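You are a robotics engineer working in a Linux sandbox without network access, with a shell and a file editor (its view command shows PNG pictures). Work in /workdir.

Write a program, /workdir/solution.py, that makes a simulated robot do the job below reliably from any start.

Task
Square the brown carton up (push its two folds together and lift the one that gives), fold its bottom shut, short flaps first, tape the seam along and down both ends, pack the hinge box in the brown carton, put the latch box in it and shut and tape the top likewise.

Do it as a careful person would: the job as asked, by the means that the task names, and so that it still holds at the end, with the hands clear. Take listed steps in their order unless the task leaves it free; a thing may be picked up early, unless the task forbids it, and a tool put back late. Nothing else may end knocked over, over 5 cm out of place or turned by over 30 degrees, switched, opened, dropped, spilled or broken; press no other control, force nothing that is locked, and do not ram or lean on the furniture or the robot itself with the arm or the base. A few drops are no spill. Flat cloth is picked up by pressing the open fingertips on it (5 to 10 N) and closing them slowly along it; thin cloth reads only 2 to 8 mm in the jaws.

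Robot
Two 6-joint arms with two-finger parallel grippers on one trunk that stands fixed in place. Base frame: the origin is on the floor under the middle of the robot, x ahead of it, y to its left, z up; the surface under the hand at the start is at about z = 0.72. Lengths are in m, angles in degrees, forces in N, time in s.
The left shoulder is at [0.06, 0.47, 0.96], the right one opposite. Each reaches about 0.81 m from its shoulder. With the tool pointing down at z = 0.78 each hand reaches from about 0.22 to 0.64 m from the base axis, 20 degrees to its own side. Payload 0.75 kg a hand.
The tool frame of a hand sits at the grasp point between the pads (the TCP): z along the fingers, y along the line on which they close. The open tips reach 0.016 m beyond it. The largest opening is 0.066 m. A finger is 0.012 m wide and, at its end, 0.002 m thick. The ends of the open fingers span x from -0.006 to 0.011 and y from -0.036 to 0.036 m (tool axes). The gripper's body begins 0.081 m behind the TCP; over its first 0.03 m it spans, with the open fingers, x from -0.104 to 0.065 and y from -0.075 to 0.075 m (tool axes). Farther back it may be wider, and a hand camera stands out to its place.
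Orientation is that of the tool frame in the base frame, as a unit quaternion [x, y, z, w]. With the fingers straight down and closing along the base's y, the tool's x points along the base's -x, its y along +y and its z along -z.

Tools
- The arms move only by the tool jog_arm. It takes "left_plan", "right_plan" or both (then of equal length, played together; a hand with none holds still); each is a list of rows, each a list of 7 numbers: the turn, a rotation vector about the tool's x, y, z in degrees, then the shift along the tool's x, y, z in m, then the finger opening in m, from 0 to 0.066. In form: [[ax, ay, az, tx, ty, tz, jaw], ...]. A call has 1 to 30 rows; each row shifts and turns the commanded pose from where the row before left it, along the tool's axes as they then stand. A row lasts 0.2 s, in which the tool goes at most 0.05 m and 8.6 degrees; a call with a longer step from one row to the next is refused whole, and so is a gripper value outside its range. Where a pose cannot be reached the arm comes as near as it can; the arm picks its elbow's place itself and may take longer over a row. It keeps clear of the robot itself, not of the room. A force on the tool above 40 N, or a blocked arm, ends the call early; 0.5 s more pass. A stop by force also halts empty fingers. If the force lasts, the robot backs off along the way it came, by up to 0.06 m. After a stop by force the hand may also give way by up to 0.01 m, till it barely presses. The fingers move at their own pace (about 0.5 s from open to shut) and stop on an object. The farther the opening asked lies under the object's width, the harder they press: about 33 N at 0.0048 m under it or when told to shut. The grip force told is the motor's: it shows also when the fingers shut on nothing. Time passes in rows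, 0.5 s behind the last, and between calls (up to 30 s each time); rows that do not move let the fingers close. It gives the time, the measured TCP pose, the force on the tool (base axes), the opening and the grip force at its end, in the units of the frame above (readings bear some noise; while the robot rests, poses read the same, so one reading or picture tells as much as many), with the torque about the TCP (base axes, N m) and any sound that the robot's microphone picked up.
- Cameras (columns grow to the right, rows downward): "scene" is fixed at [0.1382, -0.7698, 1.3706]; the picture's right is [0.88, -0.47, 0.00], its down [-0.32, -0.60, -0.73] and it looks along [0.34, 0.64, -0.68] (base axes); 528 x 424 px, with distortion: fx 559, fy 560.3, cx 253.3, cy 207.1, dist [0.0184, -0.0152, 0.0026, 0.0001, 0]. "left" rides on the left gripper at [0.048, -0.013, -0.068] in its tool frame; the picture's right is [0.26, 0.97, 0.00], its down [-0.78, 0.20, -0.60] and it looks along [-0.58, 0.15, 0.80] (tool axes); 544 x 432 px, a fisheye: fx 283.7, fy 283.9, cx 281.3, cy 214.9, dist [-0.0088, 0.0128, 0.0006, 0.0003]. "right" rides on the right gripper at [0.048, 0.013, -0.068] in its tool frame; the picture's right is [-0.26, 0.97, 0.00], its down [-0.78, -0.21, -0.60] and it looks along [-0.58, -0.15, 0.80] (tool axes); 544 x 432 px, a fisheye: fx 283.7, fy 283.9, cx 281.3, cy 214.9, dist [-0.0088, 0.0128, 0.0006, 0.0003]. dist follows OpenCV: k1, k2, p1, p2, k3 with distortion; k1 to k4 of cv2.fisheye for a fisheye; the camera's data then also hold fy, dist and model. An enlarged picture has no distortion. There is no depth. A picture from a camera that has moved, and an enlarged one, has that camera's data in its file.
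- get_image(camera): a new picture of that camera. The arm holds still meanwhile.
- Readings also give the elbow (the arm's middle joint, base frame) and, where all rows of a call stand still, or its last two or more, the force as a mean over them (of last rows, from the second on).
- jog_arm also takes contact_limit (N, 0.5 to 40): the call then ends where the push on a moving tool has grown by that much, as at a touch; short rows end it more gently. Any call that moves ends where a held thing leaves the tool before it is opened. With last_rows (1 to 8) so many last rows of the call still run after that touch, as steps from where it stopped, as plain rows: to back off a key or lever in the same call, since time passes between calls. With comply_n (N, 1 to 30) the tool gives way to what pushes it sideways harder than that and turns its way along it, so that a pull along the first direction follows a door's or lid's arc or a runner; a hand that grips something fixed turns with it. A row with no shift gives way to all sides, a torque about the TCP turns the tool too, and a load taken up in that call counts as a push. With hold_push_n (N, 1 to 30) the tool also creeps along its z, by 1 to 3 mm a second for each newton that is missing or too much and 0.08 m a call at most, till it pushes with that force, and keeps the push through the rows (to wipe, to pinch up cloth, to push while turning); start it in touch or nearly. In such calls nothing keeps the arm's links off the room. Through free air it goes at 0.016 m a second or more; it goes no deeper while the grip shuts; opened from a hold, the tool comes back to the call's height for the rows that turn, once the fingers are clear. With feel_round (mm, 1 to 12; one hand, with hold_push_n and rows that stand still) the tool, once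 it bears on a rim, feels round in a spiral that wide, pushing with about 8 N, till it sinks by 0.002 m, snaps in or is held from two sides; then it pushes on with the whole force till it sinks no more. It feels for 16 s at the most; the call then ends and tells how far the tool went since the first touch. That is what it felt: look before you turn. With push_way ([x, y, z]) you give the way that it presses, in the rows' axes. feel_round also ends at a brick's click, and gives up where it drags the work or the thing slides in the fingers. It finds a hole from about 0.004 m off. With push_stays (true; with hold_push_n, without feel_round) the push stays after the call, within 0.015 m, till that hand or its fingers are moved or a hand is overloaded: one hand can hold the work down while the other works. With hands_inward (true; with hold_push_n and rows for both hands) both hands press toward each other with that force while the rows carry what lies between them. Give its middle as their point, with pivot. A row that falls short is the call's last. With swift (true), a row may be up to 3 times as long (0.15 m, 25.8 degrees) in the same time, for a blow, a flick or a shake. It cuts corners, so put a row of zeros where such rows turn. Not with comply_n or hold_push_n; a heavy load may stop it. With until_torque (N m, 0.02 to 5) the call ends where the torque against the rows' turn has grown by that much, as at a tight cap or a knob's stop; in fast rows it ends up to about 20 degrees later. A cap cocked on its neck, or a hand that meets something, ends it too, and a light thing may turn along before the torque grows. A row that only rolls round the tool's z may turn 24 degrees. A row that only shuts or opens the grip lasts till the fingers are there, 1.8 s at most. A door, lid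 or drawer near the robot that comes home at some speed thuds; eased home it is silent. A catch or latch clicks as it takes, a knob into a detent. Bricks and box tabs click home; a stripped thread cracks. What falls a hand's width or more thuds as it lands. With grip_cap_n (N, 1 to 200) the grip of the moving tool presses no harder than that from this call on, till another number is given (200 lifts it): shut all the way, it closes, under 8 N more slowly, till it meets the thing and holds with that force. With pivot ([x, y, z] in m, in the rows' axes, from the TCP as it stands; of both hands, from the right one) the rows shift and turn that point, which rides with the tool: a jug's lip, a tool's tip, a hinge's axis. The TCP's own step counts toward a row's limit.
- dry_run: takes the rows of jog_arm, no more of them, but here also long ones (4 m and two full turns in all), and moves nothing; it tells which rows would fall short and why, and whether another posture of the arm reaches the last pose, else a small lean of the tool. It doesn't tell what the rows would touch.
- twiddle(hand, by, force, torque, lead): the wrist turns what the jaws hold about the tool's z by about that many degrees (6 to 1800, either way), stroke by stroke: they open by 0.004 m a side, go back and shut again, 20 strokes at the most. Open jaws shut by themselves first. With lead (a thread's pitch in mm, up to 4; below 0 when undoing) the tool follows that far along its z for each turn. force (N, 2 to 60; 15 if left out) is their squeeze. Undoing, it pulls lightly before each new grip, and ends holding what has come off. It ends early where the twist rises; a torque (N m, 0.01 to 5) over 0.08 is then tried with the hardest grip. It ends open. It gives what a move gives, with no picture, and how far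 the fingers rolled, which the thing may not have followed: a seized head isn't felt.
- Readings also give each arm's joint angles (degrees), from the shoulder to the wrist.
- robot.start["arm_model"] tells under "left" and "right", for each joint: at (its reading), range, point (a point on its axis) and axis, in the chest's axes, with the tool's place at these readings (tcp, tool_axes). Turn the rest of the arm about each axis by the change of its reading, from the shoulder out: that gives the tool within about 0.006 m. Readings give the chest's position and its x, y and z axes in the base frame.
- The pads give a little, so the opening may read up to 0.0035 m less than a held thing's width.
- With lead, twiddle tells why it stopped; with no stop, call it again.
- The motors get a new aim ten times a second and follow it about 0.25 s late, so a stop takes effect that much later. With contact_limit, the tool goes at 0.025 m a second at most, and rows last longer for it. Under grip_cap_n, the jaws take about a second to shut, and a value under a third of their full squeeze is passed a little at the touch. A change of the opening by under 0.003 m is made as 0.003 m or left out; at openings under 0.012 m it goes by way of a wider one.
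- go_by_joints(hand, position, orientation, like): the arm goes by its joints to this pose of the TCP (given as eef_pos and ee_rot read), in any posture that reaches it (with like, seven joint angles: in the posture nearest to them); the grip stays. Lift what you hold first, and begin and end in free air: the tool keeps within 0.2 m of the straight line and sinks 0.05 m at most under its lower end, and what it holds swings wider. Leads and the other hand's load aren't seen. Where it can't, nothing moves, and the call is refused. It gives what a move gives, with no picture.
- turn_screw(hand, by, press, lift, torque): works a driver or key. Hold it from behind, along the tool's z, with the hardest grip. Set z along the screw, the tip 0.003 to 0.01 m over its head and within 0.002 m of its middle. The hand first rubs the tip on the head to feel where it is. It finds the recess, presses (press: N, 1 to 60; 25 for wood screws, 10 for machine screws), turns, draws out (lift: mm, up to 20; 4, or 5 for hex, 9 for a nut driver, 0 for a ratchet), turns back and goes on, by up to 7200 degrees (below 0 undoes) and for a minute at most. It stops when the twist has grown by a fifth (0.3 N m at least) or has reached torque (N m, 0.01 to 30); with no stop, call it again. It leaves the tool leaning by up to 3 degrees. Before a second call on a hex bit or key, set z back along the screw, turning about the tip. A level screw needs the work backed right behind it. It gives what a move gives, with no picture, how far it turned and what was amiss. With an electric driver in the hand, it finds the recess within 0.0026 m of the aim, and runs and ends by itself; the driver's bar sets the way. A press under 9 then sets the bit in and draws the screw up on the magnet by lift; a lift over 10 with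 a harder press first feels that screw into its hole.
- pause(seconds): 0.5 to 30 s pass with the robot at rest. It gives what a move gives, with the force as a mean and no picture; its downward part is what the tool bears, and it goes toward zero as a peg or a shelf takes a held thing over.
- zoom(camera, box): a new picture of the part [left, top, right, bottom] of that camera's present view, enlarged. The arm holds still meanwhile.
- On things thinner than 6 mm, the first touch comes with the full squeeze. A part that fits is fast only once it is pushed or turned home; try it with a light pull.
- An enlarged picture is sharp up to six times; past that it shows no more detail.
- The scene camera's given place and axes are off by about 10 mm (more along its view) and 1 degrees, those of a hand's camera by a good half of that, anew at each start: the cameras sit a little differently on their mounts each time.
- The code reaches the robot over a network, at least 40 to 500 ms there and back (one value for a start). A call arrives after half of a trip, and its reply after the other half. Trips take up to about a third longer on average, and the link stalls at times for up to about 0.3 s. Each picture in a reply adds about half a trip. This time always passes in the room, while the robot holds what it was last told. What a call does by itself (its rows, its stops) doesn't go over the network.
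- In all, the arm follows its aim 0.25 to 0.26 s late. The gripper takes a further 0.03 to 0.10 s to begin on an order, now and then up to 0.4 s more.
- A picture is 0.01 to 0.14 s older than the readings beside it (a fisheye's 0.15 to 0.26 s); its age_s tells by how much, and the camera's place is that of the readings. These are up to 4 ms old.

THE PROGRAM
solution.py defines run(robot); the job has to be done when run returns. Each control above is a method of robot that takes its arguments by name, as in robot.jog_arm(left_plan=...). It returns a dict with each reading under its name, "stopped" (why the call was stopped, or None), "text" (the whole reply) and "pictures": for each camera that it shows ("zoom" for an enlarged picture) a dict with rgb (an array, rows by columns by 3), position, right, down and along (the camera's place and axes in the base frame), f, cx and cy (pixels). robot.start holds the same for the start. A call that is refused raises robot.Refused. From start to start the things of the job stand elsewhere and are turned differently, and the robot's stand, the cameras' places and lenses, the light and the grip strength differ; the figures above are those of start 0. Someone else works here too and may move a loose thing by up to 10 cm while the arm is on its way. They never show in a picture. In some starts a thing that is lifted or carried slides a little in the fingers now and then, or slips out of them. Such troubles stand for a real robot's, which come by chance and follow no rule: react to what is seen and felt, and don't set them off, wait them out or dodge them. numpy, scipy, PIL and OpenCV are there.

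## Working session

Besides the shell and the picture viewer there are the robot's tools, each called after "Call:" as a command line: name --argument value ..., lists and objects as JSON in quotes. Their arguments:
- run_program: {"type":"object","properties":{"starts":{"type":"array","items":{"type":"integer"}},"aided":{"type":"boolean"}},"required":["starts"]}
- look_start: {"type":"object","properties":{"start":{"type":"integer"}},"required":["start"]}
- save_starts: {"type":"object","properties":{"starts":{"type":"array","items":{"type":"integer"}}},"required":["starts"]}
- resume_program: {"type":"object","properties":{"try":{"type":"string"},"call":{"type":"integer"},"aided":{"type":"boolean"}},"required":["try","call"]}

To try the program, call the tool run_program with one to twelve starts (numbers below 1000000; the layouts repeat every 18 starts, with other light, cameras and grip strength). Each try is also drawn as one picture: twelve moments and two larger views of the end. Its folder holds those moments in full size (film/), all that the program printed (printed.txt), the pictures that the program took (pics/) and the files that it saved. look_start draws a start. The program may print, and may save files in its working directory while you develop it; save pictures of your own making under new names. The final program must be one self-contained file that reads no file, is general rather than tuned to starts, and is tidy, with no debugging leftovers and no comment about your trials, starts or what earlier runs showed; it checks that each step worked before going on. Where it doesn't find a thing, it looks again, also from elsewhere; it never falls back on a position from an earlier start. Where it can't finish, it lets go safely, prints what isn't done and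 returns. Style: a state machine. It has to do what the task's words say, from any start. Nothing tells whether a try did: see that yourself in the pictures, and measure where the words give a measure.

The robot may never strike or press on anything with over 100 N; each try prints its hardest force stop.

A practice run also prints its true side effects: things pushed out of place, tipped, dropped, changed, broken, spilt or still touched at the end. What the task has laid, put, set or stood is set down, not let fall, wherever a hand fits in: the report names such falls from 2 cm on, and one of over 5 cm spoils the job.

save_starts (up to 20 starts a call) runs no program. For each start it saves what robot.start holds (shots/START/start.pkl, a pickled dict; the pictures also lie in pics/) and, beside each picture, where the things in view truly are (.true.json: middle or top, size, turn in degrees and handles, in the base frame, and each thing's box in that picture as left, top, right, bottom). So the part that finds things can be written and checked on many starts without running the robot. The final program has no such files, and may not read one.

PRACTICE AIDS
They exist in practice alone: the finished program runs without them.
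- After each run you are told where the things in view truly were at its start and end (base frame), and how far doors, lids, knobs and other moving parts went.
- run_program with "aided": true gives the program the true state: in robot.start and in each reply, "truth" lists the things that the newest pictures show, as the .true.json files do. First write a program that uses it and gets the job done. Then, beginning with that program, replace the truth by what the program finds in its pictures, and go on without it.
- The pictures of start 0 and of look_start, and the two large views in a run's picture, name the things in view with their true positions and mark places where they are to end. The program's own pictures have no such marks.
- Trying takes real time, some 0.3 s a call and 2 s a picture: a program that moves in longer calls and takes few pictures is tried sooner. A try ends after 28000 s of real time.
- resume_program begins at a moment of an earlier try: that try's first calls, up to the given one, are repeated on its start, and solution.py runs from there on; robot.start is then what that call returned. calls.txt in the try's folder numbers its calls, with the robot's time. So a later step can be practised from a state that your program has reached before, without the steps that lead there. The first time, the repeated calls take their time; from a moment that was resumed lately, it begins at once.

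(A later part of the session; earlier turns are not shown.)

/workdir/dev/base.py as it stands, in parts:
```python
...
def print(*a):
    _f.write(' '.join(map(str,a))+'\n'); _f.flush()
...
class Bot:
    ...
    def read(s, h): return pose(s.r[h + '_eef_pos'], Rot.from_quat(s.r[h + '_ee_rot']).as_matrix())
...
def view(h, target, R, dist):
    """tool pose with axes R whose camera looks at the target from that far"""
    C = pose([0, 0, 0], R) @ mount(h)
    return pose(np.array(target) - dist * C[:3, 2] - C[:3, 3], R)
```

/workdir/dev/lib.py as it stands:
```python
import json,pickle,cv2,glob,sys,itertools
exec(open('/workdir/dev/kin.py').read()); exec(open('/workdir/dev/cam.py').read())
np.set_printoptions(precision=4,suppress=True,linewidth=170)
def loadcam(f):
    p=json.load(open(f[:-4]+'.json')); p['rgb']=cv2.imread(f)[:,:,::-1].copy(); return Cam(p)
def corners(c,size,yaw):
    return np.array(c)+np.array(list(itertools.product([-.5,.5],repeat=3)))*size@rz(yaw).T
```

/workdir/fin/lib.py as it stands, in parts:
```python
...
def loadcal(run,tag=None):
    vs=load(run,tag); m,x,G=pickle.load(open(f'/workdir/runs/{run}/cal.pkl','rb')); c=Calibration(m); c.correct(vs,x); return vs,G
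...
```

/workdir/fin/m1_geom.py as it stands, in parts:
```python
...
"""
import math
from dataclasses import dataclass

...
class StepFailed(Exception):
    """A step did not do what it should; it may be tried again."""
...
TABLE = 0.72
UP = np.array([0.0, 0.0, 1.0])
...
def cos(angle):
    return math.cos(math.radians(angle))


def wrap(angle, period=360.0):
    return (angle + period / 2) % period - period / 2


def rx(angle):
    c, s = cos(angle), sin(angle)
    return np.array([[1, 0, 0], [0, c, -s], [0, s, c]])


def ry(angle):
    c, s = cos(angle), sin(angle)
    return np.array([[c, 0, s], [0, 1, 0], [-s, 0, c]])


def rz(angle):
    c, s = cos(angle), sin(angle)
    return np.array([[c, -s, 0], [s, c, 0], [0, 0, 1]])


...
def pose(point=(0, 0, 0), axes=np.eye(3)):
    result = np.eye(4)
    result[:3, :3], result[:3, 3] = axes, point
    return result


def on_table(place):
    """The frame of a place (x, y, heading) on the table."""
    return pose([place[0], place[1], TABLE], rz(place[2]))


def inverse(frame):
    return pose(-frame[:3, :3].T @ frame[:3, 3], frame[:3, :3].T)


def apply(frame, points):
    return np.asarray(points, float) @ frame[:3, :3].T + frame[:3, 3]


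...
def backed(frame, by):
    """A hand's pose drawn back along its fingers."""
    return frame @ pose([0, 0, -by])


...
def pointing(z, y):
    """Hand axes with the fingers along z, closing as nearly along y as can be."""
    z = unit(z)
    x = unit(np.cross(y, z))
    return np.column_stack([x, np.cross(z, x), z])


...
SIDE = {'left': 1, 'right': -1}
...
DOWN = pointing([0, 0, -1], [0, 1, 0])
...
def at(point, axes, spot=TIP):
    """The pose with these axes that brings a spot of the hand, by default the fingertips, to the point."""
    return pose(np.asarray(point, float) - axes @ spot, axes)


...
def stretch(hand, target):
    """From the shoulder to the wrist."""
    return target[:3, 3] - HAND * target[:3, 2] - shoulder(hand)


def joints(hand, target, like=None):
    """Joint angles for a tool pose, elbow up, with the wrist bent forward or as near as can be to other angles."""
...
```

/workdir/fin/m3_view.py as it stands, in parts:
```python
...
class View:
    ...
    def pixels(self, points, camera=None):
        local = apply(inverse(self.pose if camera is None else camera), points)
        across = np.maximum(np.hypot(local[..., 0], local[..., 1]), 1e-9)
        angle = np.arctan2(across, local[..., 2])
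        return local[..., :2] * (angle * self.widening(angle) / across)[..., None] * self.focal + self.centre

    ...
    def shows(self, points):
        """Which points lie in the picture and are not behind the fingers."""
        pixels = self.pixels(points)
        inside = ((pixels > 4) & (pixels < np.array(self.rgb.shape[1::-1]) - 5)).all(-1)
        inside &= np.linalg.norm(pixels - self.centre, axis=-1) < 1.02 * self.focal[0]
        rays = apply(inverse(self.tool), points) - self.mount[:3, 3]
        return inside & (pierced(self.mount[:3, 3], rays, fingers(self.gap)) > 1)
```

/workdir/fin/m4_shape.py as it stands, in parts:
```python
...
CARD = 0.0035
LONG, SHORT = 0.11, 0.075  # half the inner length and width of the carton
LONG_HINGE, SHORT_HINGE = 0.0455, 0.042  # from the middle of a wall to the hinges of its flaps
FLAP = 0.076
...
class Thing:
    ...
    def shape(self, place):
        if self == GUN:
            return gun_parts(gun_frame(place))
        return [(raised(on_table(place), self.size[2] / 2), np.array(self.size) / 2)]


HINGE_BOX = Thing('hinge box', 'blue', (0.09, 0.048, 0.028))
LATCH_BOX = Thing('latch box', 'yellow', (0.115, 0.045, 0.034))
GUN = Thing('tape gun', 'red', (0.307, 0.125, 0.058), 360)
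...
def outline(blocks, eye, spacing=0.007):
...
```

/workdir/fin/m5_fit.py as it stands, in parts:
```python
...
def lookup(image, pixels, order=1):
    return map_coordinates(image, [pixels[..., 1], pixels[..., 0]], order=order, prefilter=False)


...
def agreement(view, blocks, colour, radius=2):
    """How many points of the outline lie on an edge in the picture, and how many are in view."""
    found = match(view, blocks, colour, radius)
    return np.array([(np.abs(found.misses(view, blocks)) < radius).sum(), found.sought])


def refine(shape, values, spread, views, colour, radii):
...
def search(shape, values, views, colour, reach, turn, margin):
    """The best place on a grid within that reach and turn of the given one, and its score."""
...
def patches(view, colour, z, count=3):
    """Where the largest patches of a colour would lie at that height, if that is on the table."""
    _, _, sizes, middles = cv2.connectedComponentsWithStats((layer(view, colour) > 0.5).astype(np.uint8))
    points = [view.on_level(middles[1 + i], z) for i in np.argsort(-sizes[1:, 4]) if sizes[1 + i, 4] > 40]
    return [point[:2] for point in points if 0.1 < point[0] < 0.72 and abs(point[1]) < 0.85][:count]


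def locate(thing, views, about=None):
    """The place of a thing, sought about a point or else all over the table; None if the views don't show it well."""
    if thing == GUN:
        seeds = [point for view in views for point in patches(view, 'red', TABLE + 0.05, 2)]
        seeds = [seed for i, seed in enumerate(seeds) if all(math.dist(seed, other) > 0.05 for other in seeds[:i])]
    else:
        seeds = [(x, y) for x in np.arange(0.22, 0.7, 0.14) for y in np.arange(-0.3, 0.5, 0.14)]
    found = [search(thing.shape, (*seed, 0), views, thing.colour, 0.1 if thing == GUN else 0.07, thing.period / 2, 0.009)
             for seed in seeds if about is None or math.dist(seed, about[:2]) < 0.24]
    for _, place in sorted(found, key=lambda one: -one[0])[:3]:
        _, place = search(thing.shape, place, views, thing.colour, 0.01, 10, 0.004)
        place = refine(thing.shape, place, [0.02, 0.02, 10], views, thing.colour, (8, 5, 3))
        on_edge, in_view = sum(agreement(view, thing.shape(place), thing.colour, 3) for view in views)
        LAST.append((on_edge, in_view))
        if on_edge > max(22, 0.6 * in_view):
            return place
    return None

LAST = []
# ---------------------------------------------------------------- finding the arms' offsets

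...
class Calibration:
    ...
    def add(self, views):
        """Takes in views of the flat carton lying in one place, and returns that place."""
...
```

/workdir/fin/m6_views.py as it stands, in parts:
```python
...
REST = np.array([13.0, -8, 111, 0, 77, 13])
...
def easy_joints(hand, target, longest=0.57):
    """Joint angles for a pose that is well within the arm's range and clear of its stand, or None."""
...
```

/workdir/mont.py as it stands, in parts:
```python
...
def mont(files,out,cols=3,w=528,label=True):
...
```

```bash
cd /workdir/fin; cat dev0.py lib.py geo.py x1.py t1.py t3.py mk.sh; python3 ../dev/lay.py; ls ../runs | tail -40; ls ..
```

```text
import pickle,time
np.set_printoptions(precision=4, suppress=True, linewidth=170)
_f=open('log.txt','a')
def log(*a): _f.write(' '.join(map(str,a))+'\n'); _f.flush()
class D: n=0; truth={}; seen=set(); views=[]; last=None; tag=''
_call=Arms.call
def call(self,control,**kw):
    r=_call(self,control,**kw); D.n+=1; D.last=r; D.seen=set()
    for t in r.get('truth') or []: D.truth[t['name']]=t; D.seen.add(t['name'])
    for l in r['text'].split('\n'):
        if l.startswith(('heard','right hand','left hand')) and 'rip' not in l: log('      ~',D.n,l[:140])
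    return r
Arms.call=call
_pic=Arms.picture
def picture(self,hand):
    v=_pic(self,hand); pickle.dump((dict(vars(v)),D.tag,{k:D.truth[k] for k in D.seen}),open('view_%03d.pkl'%D.n,'wb')); return v
Arms.picture=picture
def miss(a,h): return (a[h].pose[:3,3]-a[h].aim[:3,3])*1000
import pickle,sys,glob,json,time
for _m in sorted(glob.glob('/workdir/fin/m[0-9]_*.py')): exec(compile(open(_m).read(),_m,'exec'))
np.set_printoptions(precision=4,suppress=True,linewidth=170)
sys.path.insert(0,'/workdir'); from mont import mont
class Fake:
    class Refused(Exception): pass
    def __init__(s,n): s.start=pickle.load(open(f'/workdir/shots/{n}/start.pkl','rb'))
def startview(n,h):
    a=Arms(Fake(n)); return View(h,a.robot.start['pictures'][h],a[h].reading,a[h].pose,a[h].mount,a[h].gap)
def load(run,tag=None):
    out=[]
    for f in sorted(glob.glob(f'/workdir/runs/{run}/view_*.pkl')):
        d,t,tr=pickle.load(open(f,'rb')); v=View.__new__(View); vars(v).update(d); v.tag=t; v.truth=tr; v.name=f[-7:-4]; v.layers={}
        if tag is None or t in tag: out.append(v)
    return out
def truths(vs):
    t={}
    for v in vs: t.update(v.truth)
    return t

def flat_true(t):
    c=t['brown carton']; return np.r_[apply(pose(c['centre'],rz(c['yaw'])),[0.075,0,0])[:2],c['yaw']+180]
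def loadcal(run,tag=None):
    vs=load(run,tag); m,x,G=pickle.load(open(f'/workdir/runs/{run}/cal.pkl','rb')); c=Calibration(m); c.correct(vs,x); return vs,G
def mine(G,t):
    T=G@on_table([*t['centre'][:2],t['yaw']]); return np.array([T[0,3],T[1,3],np.degrees(np.arctan2(T[1,0],T[0,0]))])
def draw(v,blocks,col=(0,255,0),im=None,crop=None,s=3):
    if im is None: im=cv2.resize(v.rgb[:,:,::-1],None,fx=s,fy=s,interpolation=cv2.INTER_CUBIC)
    o=outline(blocks,v.pose[:3,3],0.004); P=o.points(blocks); U=(v.pixels(P)+0.5)*s-0.5
    for u in U[v.shows(P)]: cv2.circle(im,tuple(map(int,u.round())),1,col,-1)
    if crop:
        c=np.clip((U.min(0)+U.max(0))/2,crop*s,np.array([544,432])*s-crop*s).astype(int); im=im[c[1]-crop*s:c[1]+crop*s,c[0]-crop*s:c[0]+crop*s]
    return im
from lib import *
def boxpts(lo,hi):
    g=np.stack(np.meshgrid(*[np.linspace(a,b,max(2,int((b-a)/0.03)+2)) for a,b in zip(lo,hi)],indexing='ij'),-1).reshape(-1,3)
    return g[(np.isclose(g,lo)|np.isclose(g,hi)).any(1)]
def handpts(jaw,skip=0.0):
    P=[]
    for d in np.arange(skip,0.098,0.012):
        w=0.002+0.33*d; x0,x1=-0.006-0.22*d,0.011+0.18*d
        for s in (1,-1):
            for x in (x0,x1):
                for y in (jaw/2,jaw/2+w): P.append([x,s*y,0.016-d])
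    body=np.vstack([boxpts([-0.03,-0.075,-0.111],[0.02,0.075,-0.081]),boxpts([-0.104,-0.021,-0.13],[-0.03,0.021,-0.084]),boxpts([0.03,-0.03,-0.09],[0.065,0.03,-0.06]),boxpts([-0.035,-0.03,-0.22],[0.03,0.03,-0.111])])
    return np.vstack([P,body])
HP=handpts(0.066)
def armpts(h,q):
    F=chain(h,q); e,w=F[2][:3,3],F[4][:3,3]
    return e+(w-e)*np.linspace(0,1,11)[:,None]
def sdbox(P,T,half):
    d=np.abs(apply(inverse(T),P))-half
    return (np.linalg.norm(np.maximum(d,0),axis=1)+np.minimum(d.max(1),0)).min()
PLATE=(pose([-0.1,0,0.775]),np.array([0.268,0.62,0.055]))
def run(robot):
    a=Arms(robot); t0=time.time()
    a.swing({h:[REST] for h in SIDE})
    for h in SIDE:
        D.tag='wide'
        for q in WIDE_TOUR[h]: a.swing({h:[np.array(q,float)]},hold=2); a.picture(h)
        a.swing({h:[REST]})
    log('wide',time.time()-t0,D.last.get('clock'))
    D.tag='thing'
    for h,tg in (('left',(0.42,0.17,0.73)),('right',(0.43,-0.52,0.75))):
        for way in ((0.15,0,-1),(0.3,-0.5*SIDE[h],-1)):
            q=viewpoint(h,a.mount[h],tg,way,0.36); a.swing({h:[q]},hold=2); m=miss(a,h); a.settle(h); m2=miss(a,h); a.settle(h); log(h,q.round(),m.round(1),m2.round(1),miss(a,h).round(1)); a.picture(h)
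        a.swing({h:[REST]})
    D.tag='close'
    for h in SIDE:
        for q in CLOSE_TOUR[h]: a.swing({h:[np.array(q,float)]},hold=2); m=miss(a,h); a.picture(h); a.settle(h); log(h,m.round(1),miss(a,h).round(1))
        a.swing({h:[REST]})
    log('end',time.time()-t0,D.last.get('clock'))
from lib import *
from views import W
def tips(c,x):
    return np.array([(lambda o,S,m: apply(S@forward(h,joints(h,at(p,R))+o),TIP))(*c.errors(h,x)) for h,s in SIDE.items() for p,R in (([0.41,0.17*s-0.03,0.725],pointing([0,-0.8*s,-1],[0,s,-0.8])),([0.35,0.03+0.11*s,0.85],rz(90)@ry(s*35)@rz(90-90*s)@DOWN),([0.42,0.3*s,0.73],DOWN))])
for run in sys.argv[1:]:
    vs=load(run,('wide',)); c=Calibration({v.hand:v.mount for v in vs}); t0=time.time(); tr=flat_true(truths(vs))
    p1=c.add(vs); x1=c.values; t1=time.time()
    vs=load(run,('close',)); c.correct(vs,c.values); p2=c.add(vs)
    print(run[4:],'%.1f %.1f'%(t1-t0,time.time()-t1),((p1-tr)*[1e3,1e3,1]).round(1),((p2-tr)*[1e3,1e3,1]).round(1),'tipdiff',np.abs((tips(c,x1)-tips(c,c.values))*1e3).max(0).round(1),(c.values[:34].reshape(2,17)[:,12:]*[1e3,1e3,1e3,1,1]).round(1).ravel())
    pickle.dump((c.mounts,c.values,on_table(p2)@inverse(on_table(tr))),open(f'/workdir/runs/{run}/cal.pkl','wb'))
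from lib import *
ims=[]
for run in sys.argv[1:]:
    al,G=loadcal(run); tr=truths(al); o=run[4:]
    for th,name,h in ((HINGE_BOX,'hinge box','left'),(LATCH_BOX,'latch box','left')):
        vs=[v for v in al if v.tag=='thing' and v.hand==h]; t=mine(G,tr[name])
        for sub in (vs,vs[:1],[v for v in al if v.tag=='wide' and v.hand==h]):
            t0=time.time(); LAST.clear(); p=locate(th,sub)
            o+=' | '+('None' if p is None else '%.0f %.0f %.1f'%(*(rz(-t[2])[:2,:2]@(p-t)[:2]*1e3),wrap(p[2]-t[2],th.period)))+' '+','.join('%d/%d'%x for x in LAST)
            if sub is vs: o+=' %.1fs'%(time.time()-t0); ims.append(draw(vs[1],th.shape(t if p is None else p),crop=70,s=2))
        o+=' ||'
    print(o.strip())
pickle.dump(ims,open('/tmp/ims%s.pkl'%sys.argv[1],'wb'))
#!/bin/bash
cd /workdir/fin; cat m[0-9]_*.py "$@" > ../solution.py; python3 -m py_compile ../solution.py
0: C(0.32,-0.21,-90) hinge b(0.39,0.20,-170) latch b(0.44,0.10,175) leaflet(0.70,-0.21,-90) 
1: C(0.45,-0.21,-95) hinge b(0.26,0.11,26) latch b(0.46,0.14,-142) leaflet(0.71,-0.19,-104) red tap(0.39,-0.47,16) 
2: C(0.45,-0.14,-63) hinge b(0.29,0.15,-122) latch b(0.49,0.17,62) red tap(0.50,-0.40,3) leaflet(0.73,-0.05,-82) 
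3: C(0.42,-0.28,-82) hinge b(0.35,0.05,33) latch b(0.49,0.14,-133) red tap(0.42,-0.61,-9) leaflet(0.70,-0.24,-101) 
4: C(0.32,-0.21,-90) hinge b(0.29,0.21,125) latch b(0.48,0.16,-110) leaflet(0.70,-0.21,-90) folding(0.73,0.26,-92) 
5: C(0.37,-0.21,-90) hinge b(0.29,0.06,-35) latch b(0.28,0.20,-126) red tap(0.40,-0.56,10) 
6: C(0.42,-0.26,-90) hinge b(0.41,0.12,110) latch b(0.56,0.01,130) red tap(0.45,-0.61,10) 
7: hinge b(0.35,0.10,70) latch b(0.46,0.12,69) leaflet(0.73,-0.31,-92) 
8: C(0.45,-0.08,-69) hinge b(0.32,0.32,80) latch b(0.42,0.20,-90) 
9: C(0.39,-0.22,-77) hinge b(0.40,0.04,64) latch b(0.52,0.06,-109) leaflet(0.75,-0.27,-91) 
10: C(0.32,-0.13,-81) hinge b(0.29,0.14,69) latch b(0.58,0.05,-109) leaflet(0.72,-0.26,-89) 
11: C(0.29,-0.13,-81) hinge b(0.23,0.20,72) latch b(0.40,0.18,-114) leaflet(0.69,-0.26,-97) red tap(0.38,-0.52,36) 
12: C(0.48,-0.30,-72) hinge b(0.38,0.11,-113) latch b(0.34,-0.03,-12) red tap(0.45,-0.62,22) 
13: C(0.43,-0.28,-116) hinge b(0.30,0.11,-67) latch b(0.44,0.08,-69) leaflet(0.74,-0.22,-99) red tap(0.37,-0.62,-2) 
14: C(0.39,-0.20,-86) hinge b(0.33,0.21,45) latch b(0.46,0.12,118) red tap(0.50,-0.53,20) leaflet(0.79,-0.13,-93) 
15: C(0.48,-0.12,-96) hinge b(0.29,0.20,-111) latch b(0.48,0.15,143) 
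16: C(0.44,-0.14,-94) hinge b(0.35,0.20,77) latch b(0.26,0.23,85) leaflet(0.75,-0.16,-90) 
17: C(0.36,-0.06,-112) hinge b(0.45,0.21,82) latch b(0.56,0.33,-9) leaflet(0.71,-0.09,-83) 
029_start0
030_start0
030_start16
030_start25
031_start0
032_start0
033_start0
034_start0
035_start0
036_start0
037_start0
038_start0
039_start0
040_start0
041_start0
042_start0
043_start0
044_start0
045_start0
046_start0
047_start0
048_start0
049_start0
050_start0
051_start0
052_start0
053_start0
054_start0
055_start0
056_start0
057_start0
058_start0
059_start0
059_start10
059_start11
059_start12
059_start13
059_start17
059_start3
059_start8
__pycache__
dev
fin
mont.py
pics
runs
shots
solution.py
start0
```

View /workdir/start0/pics/000_scene.png

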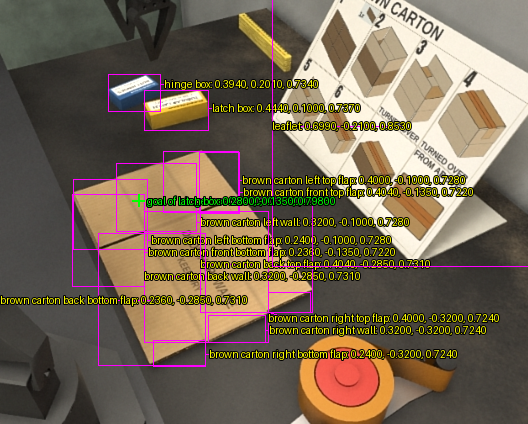

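```bash
cd /workdir; ls shots/0 shots/0/pics; cat shots/0/pics/*scene.true.json | head -150; cat mont.py; cat runs/058_start0/printed.txt | head -20; ls runs/058_start0
```

```text
shots/0:
pics
start.pkl

shots/0/pics:
000_left.json
000_left.png
000_left.true.json
000_right.json
000_right.png
000_right.true.json
000_scene.json
000_scene.png
000_scene.true.json
{"time_s": 0.0, "things": [{"name": "brown carton", "centre": [0.32, -0.135, 0.722], "size": [0.22, 0.091, 0.004], "yaw": -90.0, "tilt": 0, "foot_top_z": [0.72, 0.723]}, {"name": "hinge box", "centre": [0.394, 0.201, 0.734], "size": [0.09, 0.048, 0.028], "yaw": -170.0, "tilt": 0, "foot_top_z": [0.72, 0.748], "box": [108, 74, 160, 111]}, {"name": "brown carton inside", "top": [0.28, -0.135, 0.798], "size": [0.208, 0.138], "yaw": -90.0}, {"name": "latch box", "centre": [0.444, 0.1, 0.737], "size": [0.115, 0.045, 0.034], "yaw": 175.0, "tilt": 0, "foot_top_z": [0.72, 0.754], "box": [144, 90, 208, 130]}, {"name": "brown carton left wall", "centre": [0.32, -0.1, 0.728], "moves": "turns", "axis": [-1.0, 0.0, 0.0], "pivot": [0.32, -0.175, 0.729], "now": 2.0, "shut_open": [90.0, 0.0], "box": [116, 163, 196, 231]}, {"name": "brown carton left top flap", "centre": [0.4, -0.1, 0.728], "handles": [[0.43, -0.1, 0.728]], "moves": "turns", "axis": [0.0, 1.0, -0.03], "pivot": [0.362, -0.1, 0.728], "now": 0.0, "shut_open": [90.0, 0.0], "box": [163, 151, 238, 212]}, {"name": "brown carton left bottom flap", "centre": [0.24, -0.1, 0.728], "handles": [[0.21, -0.124, 0.729]], "moves": "turns", "axis": [0.0, -1.0, 0.03], "pivot": [0.278, -0.1, 0.728], "now": 0.0, "shut_open": [90.0, 0.0], "box": [73, 179, 147, 249]}, {"name": "brown carton front top flap", "centre": [0.404, -0.135, 0.722], "handles": [[0.434, -0.135, 0.722]], "moves":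 "turns", "axis": [0.0, -1.0, 0.0], "pivot": [0.366, -0.135, 0.722], "now": 0.0, "shut_open": [90.0, 0.0], "box": [199, 152, 239, 213]}, {"name": "brown carton front bottom flap", "centre": [0.236, -0.135, 0.722], "handles": [[0.206, -0.099, 0.722]], "moves": "turns", "axis": [0.0, 1.0, 0.0], "pivot": [0.274, -0.135, 0.722], "now": 0.0, "shut_open": [90.0, 0.0], "box": [72, 194, 144, 286]}, {"name": "brown carton back wall", "centre": [0.32, -0.285, 0.731], "moves": "turns", "axis": [-1.0, 0.0, 0.0], "pivot": [0.32, -0.395, 0.729], "now": 178.0, "shut_open": [90.0, 0.0], "box": [144, 211, 268, 342]}, {"name": "brown carton back top flap", "centre": [0.404, -0.285, 0.731], "handles": [[0.434, -0.285, 0.731]], "moves": "turns", "axis": [0.0, 1.0, 0.0], "pivot": [0.366, -0.285, 0.731], "now": 0.0, "shut_open": [90.0, 0.0], "box": [200, 198, 312, 312]}, {"name": "brown carton back bottom flap", "centre": [0.236, -0.285, 0.731], "handles": [[0.206, -0.321, 0.731]], "moves": "turns", "axis": [0.0, -1.0, 0.0], "pivot": [0.274, -0.285, 0.731], "now": 0.0, "shut_open": [90.0, 0.0], "box": [98, 233, 205, 365]}, {"name": "brown carton right wall", "centre": [0.32, -0.32, 0.724], "moves": "turns", "axis": [-1.0, 0.0, 0.0], "pivot": [0.32, -0.245, 0.723], "now": 2.0, "shut_open": [90.0, 0.0], "box": [208, 315, 265, 342]}, {"name": "brown carton right top flap", "centre": [0.4, -0.32, 0.724], "handles": [[0.43, -0.32, 0.724]], "moves": "turns", "axis": [0.0, -1.0, 0.03], "pivot": [0.362, -0.32, 0.724], "now": -0.0, "shut_open": [90.0, 0.0], "box": [268, 292, 310, 312]}, {"name": "brown carton right bottom flap", "centre": [0.24, -0.32, 0.724], "handles": [[0.21, -0.296, 0.724]], "moves": "turns", "axis": [0.0, 1.0, -0.03], "pivot": [0.278, -0.32, 0.724], "now": -0.0, "shut_open": [90.0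, 0.0], "box": [153, 340, 205, 366]}, {"name": "leaflet", "centre": [0.699, -0.21, 0.853], "size": [0.42, 0.193, 0.265], "yaw": -90.0, "tilt": 0, "foot_top_z": [0.72, 0.985], "box": [272, -15, 530, 266]}]}import sys,cv2,numpy as np
def mont(files,out,cols=3,w=528,label=True):
    ims=[]
    for f in files:
        i=cv2.imread(f) if isinstance(f,str) else f
        s=w/max(i.shape[1],1); i=cv2.resize(i,(w,int(i.shape[0]*s)),interpolation=cv2.INTER_AREA if s<1 else cv2.INTER_CUBIC)
        if label and isinstance(f,str): cv2.putText(i,'/'.join(f.split('/')[-1:])[:-4],(4,14),0,0.5,(0,255,255),1)
        ims.append(i)
    rows=[]
    for r in range(0,len(ims),cols):
        row=ims[r:r+cols]; h=max(i.shape[0] for i in row)
        row=[np.pad(i,((0,h-i.shape[0]),(0,0),(0,0))) for i in row]
        while len(row)<cols: row.append(np.zeros_like(row[0]))
        rows.append(np.hstack(row))
    cv2.imwrite(out,np.vstack(rows))
if __name__=='__main__':
    mont(sys.argv[4:],sys.argv[1],int(sys.argv[2]),int(sys.argv[3]))
Traceback (most recent call last):
  File "solution.py", line 593, in run
    spread(b,M,50);  b.pic('scene'); M=mouth(csay(b,'end')); shorts(b,M);  b.pic('scene'); M=mouth(csay(b,'end')); longs(b,M,-26)
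                                                                                                                   ~~~~~^^^^^^^^^
  File "solution.py", line 438, in longs
    b.go(**{h:[shift(P(s,a0,0.012),[0,0,0.07]),P(s,a0,0.012)] for h,s in SIDE.items()},joints=True,jaw={'left':0,'right':0},free=True); b.show('pre')
    ~~~~^^^^^^^^^^^^^^^^^^^^^^^^^^^^^^^^^^^^^^^^^^^^^^^^^^^^^^^^^^^^^^^^^^^^^^^^^^^^^^^^^^^^^^^^^^^^^^^^^^^^^^^^^^^^^^^^^^^^^^^^^^^^^^
  File "solution.py", line 172, in go
    if b.ndim == 1: way[h] = lambda t, h=h, a=a, b=b: a + (b - a) * t
       ^^^^^^
AttributeError: 'NoneType' object has no attribute 'ndim'
calls.txt
film
film.png
log.txt
pics
printed.txt
solution.py
state.pkl
v1.pkl
v1.png
```

```bash
cd /workdir/fin; export OMP_NUM_THREADS=1 OPENBLAS_NUM_THREADS=1; cat > t4.py <<'E'
from lib import *
ims=[]
X,Y=np.meshgrid(np.arange(0.9,0.0,-0.003),np.arange(0.7,-0.9,-0.003),indexing='ij'); P=np.stack([X,Y,X*0+TABLE],-1).reshape(-1,3)
for run in sys.argv[1:]:
    vs,G=loadcal(run); st=[]
    for v in vs:
        ok=v.shows(P); u=v.pixels(P); im=np.stack([lookup(v.rgb[...,k].astype(np.float32),u) for k in range(3)],-1); im[~ok]=np.nan; st.append(im)
    im=np.nan_to_num(np.nanmedian(st,0)).reshape(*X.shape,3); im=(255*(im/255)**0.7).astype(np.uint8)[:,:,::-1].copy()
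    for y in (0.3,0.4,-0.7): c=int((0.7-y)/0.003); im[::4,c]=(0,255,0)
    for x in (0.2,0.6): r=int((0.9-x)/0.003); im[r,::4]=(0,255,0)
    cv2.putText(im,run,(4,14),0,0.5,(0,255,255),1); ims.append(im)
mont(ims,'/tmp/a.png',3,534)
E
python3 t4.py 059_start{0,3,8,10,11,12,13,17} 2>&1 | grep -v -i warn
```

```text
(no output)
```

View /tmp/a.png

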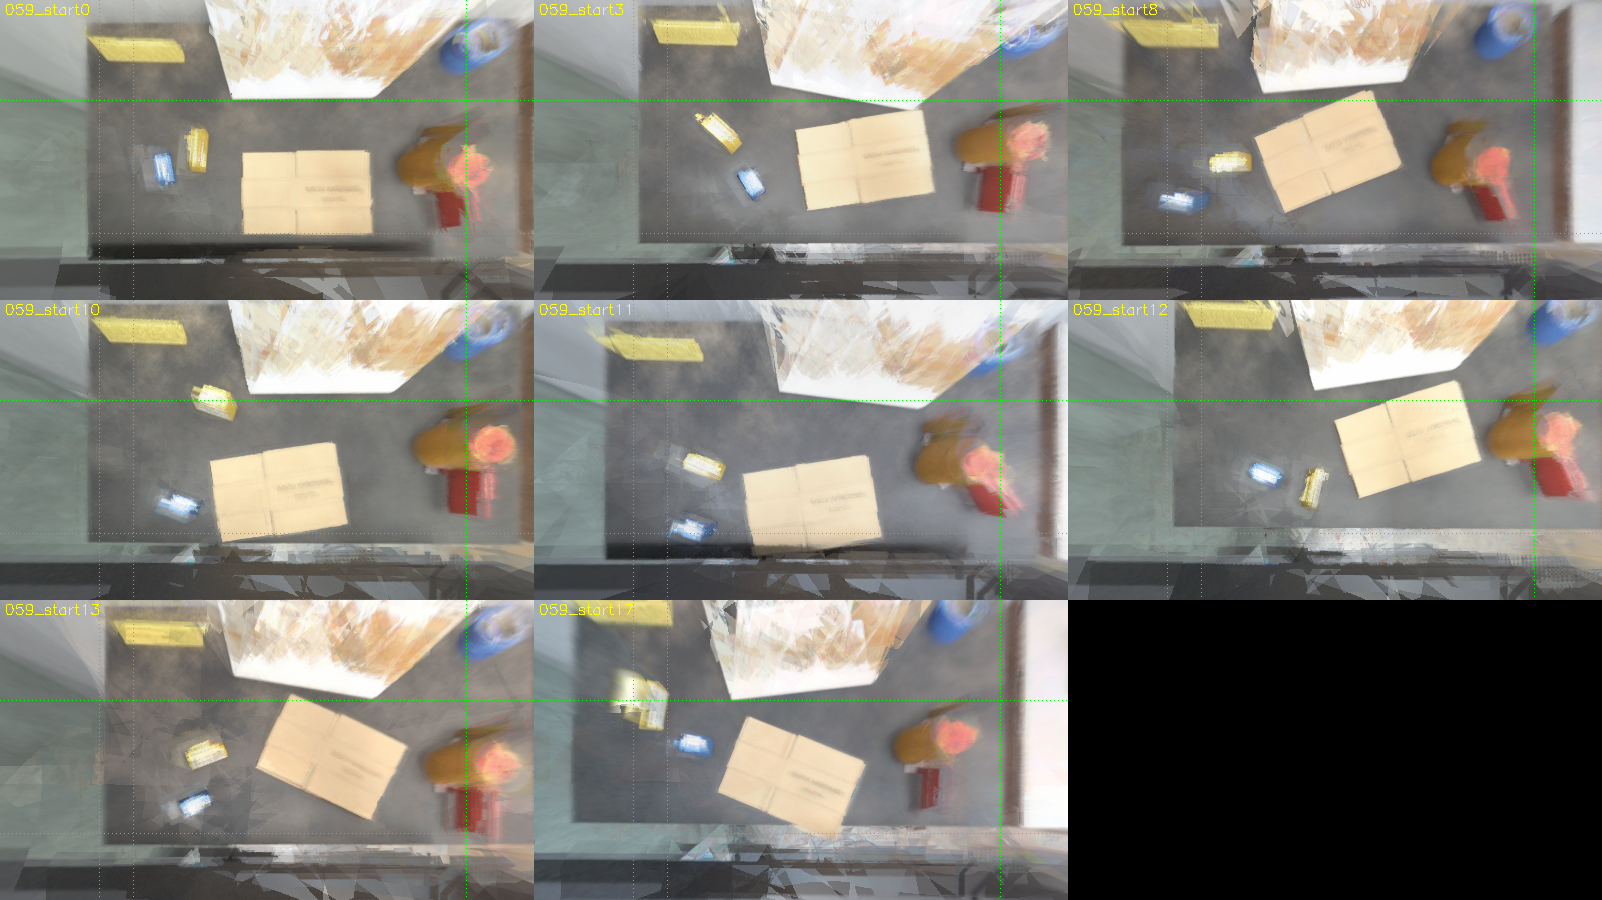

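```bash
cd /workdir/fin; export OMP_NUM_THREADS=1 OPENBLAS_NUM_THREADS=1
python3 - <<'E'
import re
s=open('m5_fit.py').read()
a=s.index('def locate('); b=s.index('# ---------------------------------------------------------------- finding the arms')
s=s[:a]+'''def locate(thing, view, about=None):
    """The place of a thing, sought about a place or else all over the table; None unless the view shows most of it."""
    if about is not None:
        seeds, reach, turn = [about], 0.02, 15
    elif thing == GUN:
        seeds, reach, turn = [(*point, 0) for point in patches(view, 'red', TABLE + 0.05, 2)], 0.1, 180
    else:
        seeds, reach, turn = [(x, y, 0) for x in np.arange(0.22, 0.7, 0.14) for y in np.arange(-0.3, 0.5, 0.14)], 0.07, 90
    found = [search(thing.shape, seed, [view], thing.colour, reach, turn, 0.009) for seed in seeds]
    for _, place in sorted(found, key=lambda one: -one[0])[:3]:
        _, place = search(thing.shape, place, [view], thing.colour, 0.01, 10, 0.004)
        place = refine(thing.shape, place, [0.02, 0.02, 10], [view], thing.colour, (8, 5, 3))
        blocks = thing.shape(place)
        if agreement(view, blocks, thing.colour, 3)[0] > 0.6 * len(outline(blocks, view.pose[:3, 3]).block):
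            return place
    return None


'''+s[b:]
open('m5_fit.py','w').write(s)
E
cat > m7_hands.py <<'E'
# ---------------------------------------------------------------- how the hands stand to the things
# The carton's seam runs from the right hand (side -1) to the left (side +1). Its mouth lies between the short hinges.

END = LONG + CARD  # the outer face of an end wall
ON_FLAPS, ON_BOTTOM = LONG_HINGE + FLAP, LONG_HINGE + CARD / 2  # the height of the carton's middle
ROLLER, ROLLER_RADIUS = (0.1415, -0.0505, 0), 0.012
TAPING_GRIP = at([-0.0282, -0.017, -0.0082], ry(-45) @ DOWN @ rz(180))
SLIDING_GRIP = at([-0.0475, -0.017, -0.012], DOWN)
HANDLE, GUN_WEIGHT = 0.022, 4.5


def leaning(side, lean, roll=0):
    """The axes of a hand that reaches over the carton from its own side."""
    return ry(side * lean) @ rz(90 - 90 * side) @ DOWN @ rz(roll)


def touching(point, normal, axes):
    """The pose in which the edge of the shut fingertips touches a face at that point."""
    return at(point + np.abs(np.asarray(normal) @ axes) @ [0.0085, 0.002, 0] * np.asarray(normal), axes)


def on_flap(hinge, axes, angle, radius, gap, face=1):
    """The pose of a hand on a flap's outer (1) or inner (-1) face, and the way in which it pushes."""
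    flap = hinge @ pose(axes=ry(-angle))
    normal = face * flap[:3, 0]
    return touching(apply(flap, [face * (CARD / 2 + gap), 0, radius]), normal, axes), -normal


def long_hinge(side, past_middle):
    return pose([-side * past_middle, -side * (SHORT + CARD / 2), LONG_HINGE - SHORT_HINGE], rz(-90 * side))


def folding_short(side, angle, gap=0.0, radius=0.056):
    lean = np.interp(angle, [0, 90, 120, 143], [40, 32, 24, 17])
    return on_flap(pose([side * (LONG + CARD / 2), 0, 0], rz(90 - 90 * side)), leaning(side, lean), angle, radius, gap)


def folding_long(side, angle, gap=0.0, radius=None):
    radius = radius or np.interp(angle, [0, 90], [0.062, 0.05])
    return on_flap(long_hinge(side, 0.003), rx(8 * side) @ leaning(side, 35, 14), angle, radius, gap)


def spreading_long(side, angle):
    return on_flap(long_hinge(side, 0.008), leaning(side, 30, -12), angle, 0.055, 0.0, -1)


def shoving(side, gap=0.0):
    return at([side * (END + gap + 0.002), 0, -0.022], leaning(side, 30, 90 * side))


def turning(side, tilt, axis, ends, gap=0.0):
    """Holding the carton by its end walls, tilted about an axis (y, z) and just touching the table with its lowest edge.

    The right hand's open tips turn it, the left hand's shut ones are its pivot. ends are the heights of its two ends.
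    """
    edges = np.array([(0, y, z) for y in (-SHORT - CARD, SHORT + CARD) for z in ends]) @ rx(tilt).T
    point = rx(tilt) @ [side * (END + gap), *axis] - UP * edges[:, 2].min()
    if side > 0:
        return touching(point, [1, 0, 0], leaning(1, 42, 90))
    return touching(point, [-1, 0, 0], rx(tilt) @ ry(14 * cos(tilt)) @ rx(PRE_ROLL) @ pointing([1, 0, 0], [0, -1, 0]))


PRE_ROLL = 0


def rolling(x, z, rake):
    """The pose of the gun with its roller there in the plane of the seam, raked forward by that angle."""
    return at([x, 0.004, z], ry(rake) @ pointing([0, 1, 0], [-1, 0, 0]), ROLLER)


def straddling(x, z):
    """Open fingertips that hold both long flaps down."""
    return touching([x, 0, z], UP, leaning(1, 42))


def beside_seam(z):
    """Shut fingertips that hold the carton from the far side, out of the gun's way."""
    return at([0.04, -0.056, z + 0.0056], rx(41) @ ry(18) @ rz(-90) @ DOWN)


def box_grip(box, tilt, along=0.0):
    return at([along, 0, box.size[2] - 0.017], ry(-tilt) @ DOWN)


def carrying(box, start, end):
    """The left hand's poses for taking a box at one place and for setting it down at another.

    Where it is hard to reach, the hand comes at it askew, and the box turns in line as the jaws shut.
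    """
    choices = []
    for yaw, lean, tilt, flip in itertools.product((0, 10, -10, 20, -20), (0, 10, -10, 18, -18), (14, 0, -14, 28, -28), (0, 180)):
        grip = box_grip(box, tilt)
        take = on_table(start) @ pose(grip[:3, 3], rz(flip + yaw) @ rx(lean)) @ pose(axes=grip[:3, :3])
        first = easy_joints('left', take, 0.585)
        if first is None or easy_joints('left', backed(take, HOVER), 0.585) is None:
            continue
        for put in (on_table(np.add(end, (0, 0, turn))) @ grip for turn in (0, 180)):
            last = easy_joints('left', put)
            if last is not None:
                reach = max(np.linalg.norm(stretch('left', take)) - 0.55, 0)
                cost = abs(yaw) + 2 * abs(lean) + 0.3 * abs(tilt) + 400 * reach + 0.05 * np.abs(first - last).sum()
                choices.append((cost + 0.03 * np.abs(first - REST).sum(), take, put))
    if not choices:
        raise StepFailed(f'the {box.name} is out of reach')
    return min(choices, key=lambda choice: choice[0])[1:]


HOVER = 0.12


E
sed -i 's/^import math$/import itertools\nimport math/; s/^from dataclasses import dataclass$/from dataclasses import dataclass\nfrom enum import Enum/' m1_geom.py
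cat > t5.py <<'E'
from geo import *
import re,subprocess
for pr in (0,10,-10,20):
    PRE_ROLL=pr
    for nm,pl,A,ax,en in (('flip',(0.345,0.03,90),range(0,-181,-15),(0,-0.0145),(-0.1215,0.049)),('stand',(0.41,0.0,90),range(-90,1,15),(-0.017,0),(-0.1215,0.1215))):
      for h,s in SIDE.items():
        Q=[]
        for t in A: Q.append(joints(h,on_table(pl)@turning(s,t,ax,en),Q[-1] if Q else None))
        Q=np.array(Q); print(pr,nm,h,Q.min(0).round(),Q.max(0).round(),max(np.linalg.norm(stretch(h,on_table(pl)@turning(s,t,ax,en))) for t in A).round(3))
for l in subprocess.check_output('python3 ../dev/lay.py',shell=True,text=True).split('\n'):
    for nm,box in (('hinge',HINGE_BOX),('latch',LATCH_BOX)):
        m=re.search(nm+r' b\((.*?)\)',l)
        if m:
            p=eval(m[1]); o=''
            for e in ((0.30,0.33,0),(0.53,0.33,0)):
                t0=time.time()
                try:
                    take,put=carrying(box,p,e); z=(inverse(on_table(p))@take)[:3,:3]
                    o+=' | tilt %.0f lean %.0f yaw %.0f d %.3f %s %s'%(np.degrees(np.arcsin(z[0,2])),np.degrees(np.arcsin(z[1,2])),wrap(np.degrees(np.arctan2(z[0,1],z[1,1])),180),np.linalg.norm(stretch('left',take)),joints('left',take).round().astype(int),joints('left',put).round().astype(int)[3:])
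                except StepFailed as ex: o+=' | '+str(ex)
            print(l[:3],nm,p,o)
E
python3 t5.py
```

```text
0 flip left [ 31.  16. 120.  66.  35. -41.] [ 32.  26. 123.  83.  39. -21.] 0.353
0 flip right [  28.   35.  112.  107.   66. -166.] [ 33.  54. 125. 126.  83.  18.] 0.386
0 stand left [ 30.  24. 101.  55.  39. -20.] [ 31.  30. 106.  65.  45.  -7.] 0.43
0 stand right [ 21.  35. 107. 101.  66. -71.] [ 23.  52. 116. 115.  82.  31.] 0.406
10 flip left [ 31.  16. 120.  66.  35. -41.] [ 32.  26. 123.  83.  39. -21.] 0.353
10 flip right [  28.   35.  112.  107.   66. -166.] [ 33.  54. 125. 126.  83.  18.] 0.386
10 stand left [ 30.  24. 101.  55.  39. -20.] [ 31.  30. 106.  65.  45.  -7.] 0.43
10 stand right [ 21.  35. 107. 101.  66. -71.] [ 23.  52. 116. 115.  82.  31.] 0.406
-10 flip left [ 31.  16. 120.  66.  35. -41.] [ 32.  26. 123.  83.  39. -21.] 0.353
-10 flip right [  28.   35.  112.  107.   66. -166.] [ 33.  54. 125. 126.  83.  18.] 0.386
-10 stand left [ 30.  24. 101.  55.  39. -20.] [ 31.  30. 106.  65.  45.  -7.] 0.43
-10 stand right [ 21.  35. 107. 101.  66. -71.] [ 23.  52. 116. 115.  82.  31.] 0.406
20 flip left [ 31.  16. 120.  66.  35. -41.] [ 32.  26. 123.  83.  39. -21.] 0.353
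20 flip right [  28.   35.  112.  107.   66. -166.] [ 33.  54. 125. 126.  83.  18.] 0.386
20 stand left [ 30.  24. 101.  55.  39. -20.] [ 31.  30. 106.  65.  45.  -7.] 0.43
20 stand right [ 21.  35. 107. 101.  66. -71.] [ 23.  52. 116. 115.  82.  31.] 0.406
0:  hinge (0.39, 0.2, -170)  | tilt 0 lean 0 yaw 0 d 0.425 [ 40  36 102   0  42  50] [ 0 24 30] | tilt 0 lean 0 yaw 0 d 0.425 [ 40  36 102   0  42  50] [ 0 52 17]
0:  latch (0.44, 0.1, 175)  | tilt 0 lean 0 yaw 0 d 0.528 [44 51 70  0 60 39] [ 0 25 30] | tilt 0 lean 0 yaw 0 d 0.528 [44 51 70  0 60 39] [ 0 53 17]
1:  hinge (0.26, 0.11, 26)  | tilt 0 lean 0 yaw 0 d 0.412 [ 61  34 106   0  40  87] [ 0 24 30] | tilt 0 lean 0 yaw 0 d 0.412 [ 61  34 106   0  40  87] [ 0 52 17]
1:  latch (0.46, 0.14, -142)  | tilt 0 lean 0 yaw 0 d 0.518 [40 49 74  0 58 78] [ 0 25 30] | tilt 0 lean 0 yaw 0 d 0.518 [40 49 74  0 58 78] [ 0 53 17]
2:  hinge (0.29, 0.15, -122)  | tilt 0 lean 0 yaw 0 d 0.395 [ 55  32 110   0  38 -67] [   0   23 -149] | tilt 0 lean 0 yaw 0 d 0.395 [ 55  32 110   0  38 -67] [ 0 52 17]
2:  latch (0.49, 0.17, 62)  | tilt 0 lean 0 yaw 0 d 0.524 [35 50 72  0 59 97] [ 0 25 30] | tilt 0 lean 0 yaw 0 d 0.524 [35 50 72  0 59 97] [ 0 53 17]
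3:  hinge (0.35, 0.05, 33)  | tilt 0 lean 0 yaw 0 d 0.511 [55 48 76  0 56 88] [ 0 24 30] | tilt 0 lean 0 yaw 0 d 0.511 [55 48 76  0 56 88] [ 0 52 17]
3:  latch (0.49, 0.14, -133)  | tilt 0 lean 0 yaw 0 d 0.542 [38 53 64  0 62 85] [ 0 25 30] | tilt 0 lean 0 yaw 0 d 0.542 [38 53 64  0 62 85] [ 0 53 17]
4:  hinge (0.29, 0.21, 125)  | tilt 0 lean 0 yaw 0 d 0.345 [ 48  26 122   0  32  -7] [ 0 24 30] | tilt 0 lean 0 yaw 0 d 0.345 [ 48  26 122   0  32  -7] [ 0 52 17]
4:  latch (0.48, 0.16, -110)  | tilt 0 lean 0 yaw 0 d 0.523 [ 37  49  72   0  58 -73] [   0   24 -149] | tilt 0 lean 0 yaw 0 d 0.523 [ 37  49  72   0  58 -73] [ 0 53 17]
5:  hinge (0.29, 0.06, -35)  | tilt 0 lean 0 yaw 0 d 0.473 [61 42 89  0 49 26] [ 0 24 30] | tilt 0 lean 0 yaw 0 d 0.473 [61 42 89  0 49 26] [ 0 52 17]
5:  latch (0.28, 0.2, -126)  | tilt 0 lean 0 yaw 0 d 0.349 [ 51  26 121   0  33 -75] [   0   24 -149] | tilt 0 lean 0 yaw 0 d 0.349 [ 51  26 121   0  33 -75] [ 0 53 17]
6:  hinge (0.41, 0.12, 110)  | tilt 0 lean 0 yaw 0 d 0.493 [ 45  45  82   0  52 -25] [ 0 24 30] | tilt 0 lean 0 yaw 0 d 0.493 [ 45  45  82   0  52 -25] [ 0 52 17]
6:  latch (0.56, 0.01, 130)  | the latch box is out of reach | the latch box is out of reach
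7:  hinge (0.35, 0.1, 70)  | tilt 0 lean 0 yaw 0 d 0.469 [ 52  41  90   0  49 -58] [ 0 24 30] | tilt 0 lean 0 yaw 0 d 0.469 [ 52  41  90   0  49 -58] [ 0 52 17]
7:  latch (0.46, 0.12, 69)  | tilt 0 lean 0 yaw 0 d 0.531 [ 41  51  69   0  60 -70] [   0   24 -149] | tilt 0 lean 0 yaw 0 d 0.531 [ 41  51  69   0  60 -70] [ 0 53 17]
8:  hinge (0.32, 0.32, 80)  | tilt 0 lean 0 yaw 0 d 0.300 [ 30  22 132   0  26 -70] [   0   23 -149] | tilt 0 lean 0 yaw 0 d 0.300 [ 30  22 132   0  26 -70] [ 0 52 17]
8:  latch (0.42, 0.2, -90)  | tilt 0 lean 0 yaw 0 d 0.452 [ 37  38  95   0  47 -53] [ 0 25 30] | tilt 0 lean 0 yaw 0 d 0.452 [ 37  38  95   0  47 -53] [ 0 53 17]
9:  hinge (0.4, 0.04, 64)  | tilt 0 lean 0 yaw 0 d 0.547 [ 51  55  62   0  63 -65] [   0   23 -149] | tilt 0 lean 0 yaw 0 d 0.547 [ 51  55  62   0  63 -65] [ 0 52 17]
9:  latch (0.52, 0.06, -109)  | tilt 26 lean 13 yaw -10 d 0.547 [36 57 62 31 43 95] [12 59 14] | tilt 14 lean 17 yaw 0 d 0.545 [ 40  56  63  11  40 102] [ 4 75 14]
10: hinge (0.29, 0.14, 69)  | tilt 0 lean 0 yaw 0 d 0.401 [ 55  33 108   0  39 -56] [ 0 24 30] | tilt 0 lean 0 yaw 0 d 0.401 [ 55  33 108   0  39 -56] [ 0 52 17]
10: latch (0.58, 0.05, -109)  | the latch box is out of reach | the latch box is out of reach
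11: hinge (0.23, 0.2, 72)  | tilt -26 lean 9 yaw 20 d 0.300 [ 39  27 132  57  34  40] [12 58 13] | tilt 0 lean 18 yaw 0 d 0.368 [ 51  30 117  13  49 113] [ 0 52 17]
11: latch (0.4, 0.18, -114)  | tilt 0 lean 0 yaw 0 d 0.448 [ 41  38  96   0  46 -73] [   0   24 -149] | tilt 0 lean 0 yaw 0 d 0.448 [ 41  38  96   0  46 -73] [ 0 53 17]
12: hinge (0.38, 0.11, -113)  | tilt 0 lean 0 yaw 0 d 0.483 [ 49  44  86   0  51 -64] [   0   23 -149] | tilt 0 lean 0 yaw 0 d 0.483 [ 49  44  86   0  51 -64] [ 0 52 17]
12: latch (0.34, -0.03, -12)  | tilt 14 lean -0 yaw 0 d 0.546 [  64   55   63  -14   55 -121] [ 9 42 18] | tilt 14 lean 0 yaw 0 d 0.542 [ 65  54  65 -14  54  60] [-8 32 25]
13: hinge (0.3, 0.11, -67)  | tilt 0 lean 0 yaw 0 d 0.435 [ 56  37  99   0  44 -11] [ 0 24 30] | tilt 0 lean 0 yaw 0 d 0.435 [ 56  37  99   0  44 -11] [ 0 52 17]
13: latch (0.44, 0.08, -69)  | tilt 0 lean 0 yaw 0 d 0.547 [ 46  54  62   0  63 -23] [ 0 25 30] | tilt 0 lean 0 yaw 0 d 0.547 [ 46  54  62   0  63 -23] [ 0 53 17]
14: hinge (0.33, 0.21, 45)  | tilt 0 lean 0 yaw 0 d 0.375 [ 44  30 115   0  36  89] [ 0 24 30] | tilt 0 lean 0 yaw 0 d 0.375 [ 44  30 115   0  36  89] [ 0 52 17]
14: latch (0.46, 0.12, 118)  | tilt 0 lean 0 yaw 0 d 0.529 [ 41  51  70   0  60 -21] [ 0 25 30] | tilt 0 lean 0 yaw 0 d 0.529 [ 41  51  70   0  60 -21] [ 0 53 17]
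15: hinge (0.29, 0.2, -111)  | tilt 0 lean 0 yaw 0 d 0.356 [ 50  28 119   0  33 -61] [   0   23 -149] | tilt 0 lean 0 yaw 0 d 0.356 [ 50  28 119   0  33 -61] [ 0 52 17]
15: latch (0.48, 0.15, 143)  | tilt 0 lean 0 yaw 0 d 0.526 [37 50 71  0 59  0] [ 0 25 30] | tilt 0 lean 0 yaw 0 d 0.526 [37 50 71  0 59  0] [ 0 53 17]
16: hinge (0.35, 0.2, 77)  | tilt 0 lean 0 yaw 0 d 0.395 [ 43  32 110   0  38 -60] [ 0 24 30] | tilt 0 lean 0 yaw 0 d 0.395 [ 43  32 110   0  38 -60] [ 0 52 17]
16: latch (0.26, 0.23, 85)  | tilt 0 lean 0 yaw 0 d 0.311 [ 50  22 130   0  29 -45] [ 0 25 30] | tilt 0 lean 0 yaw 0 d 0.311 [ 50  22 130   0  29 -45] [ 0 53 17]
17: hinge (0.45, 0.21, 82)  | tilt 0 lean 0 yaw 0 d 0.468 [ 33  41  90   0  48 -65] [   0   23 -149] | tilt 0 lean 0 yaw 0 d 0.468 [ 33  41  90   0  48 -65] [ 0 52 17]
17: latch (0.56, 0.33, -9)  | tilt 0 lean 0 yaw 0 d 0.522 [16 49 72  0 58  7] [ 0 25 30] | tilt 0 lean 0 yaw 0 d 0.522 [16 49 72  0 58  7] [ 0 53 17]
```

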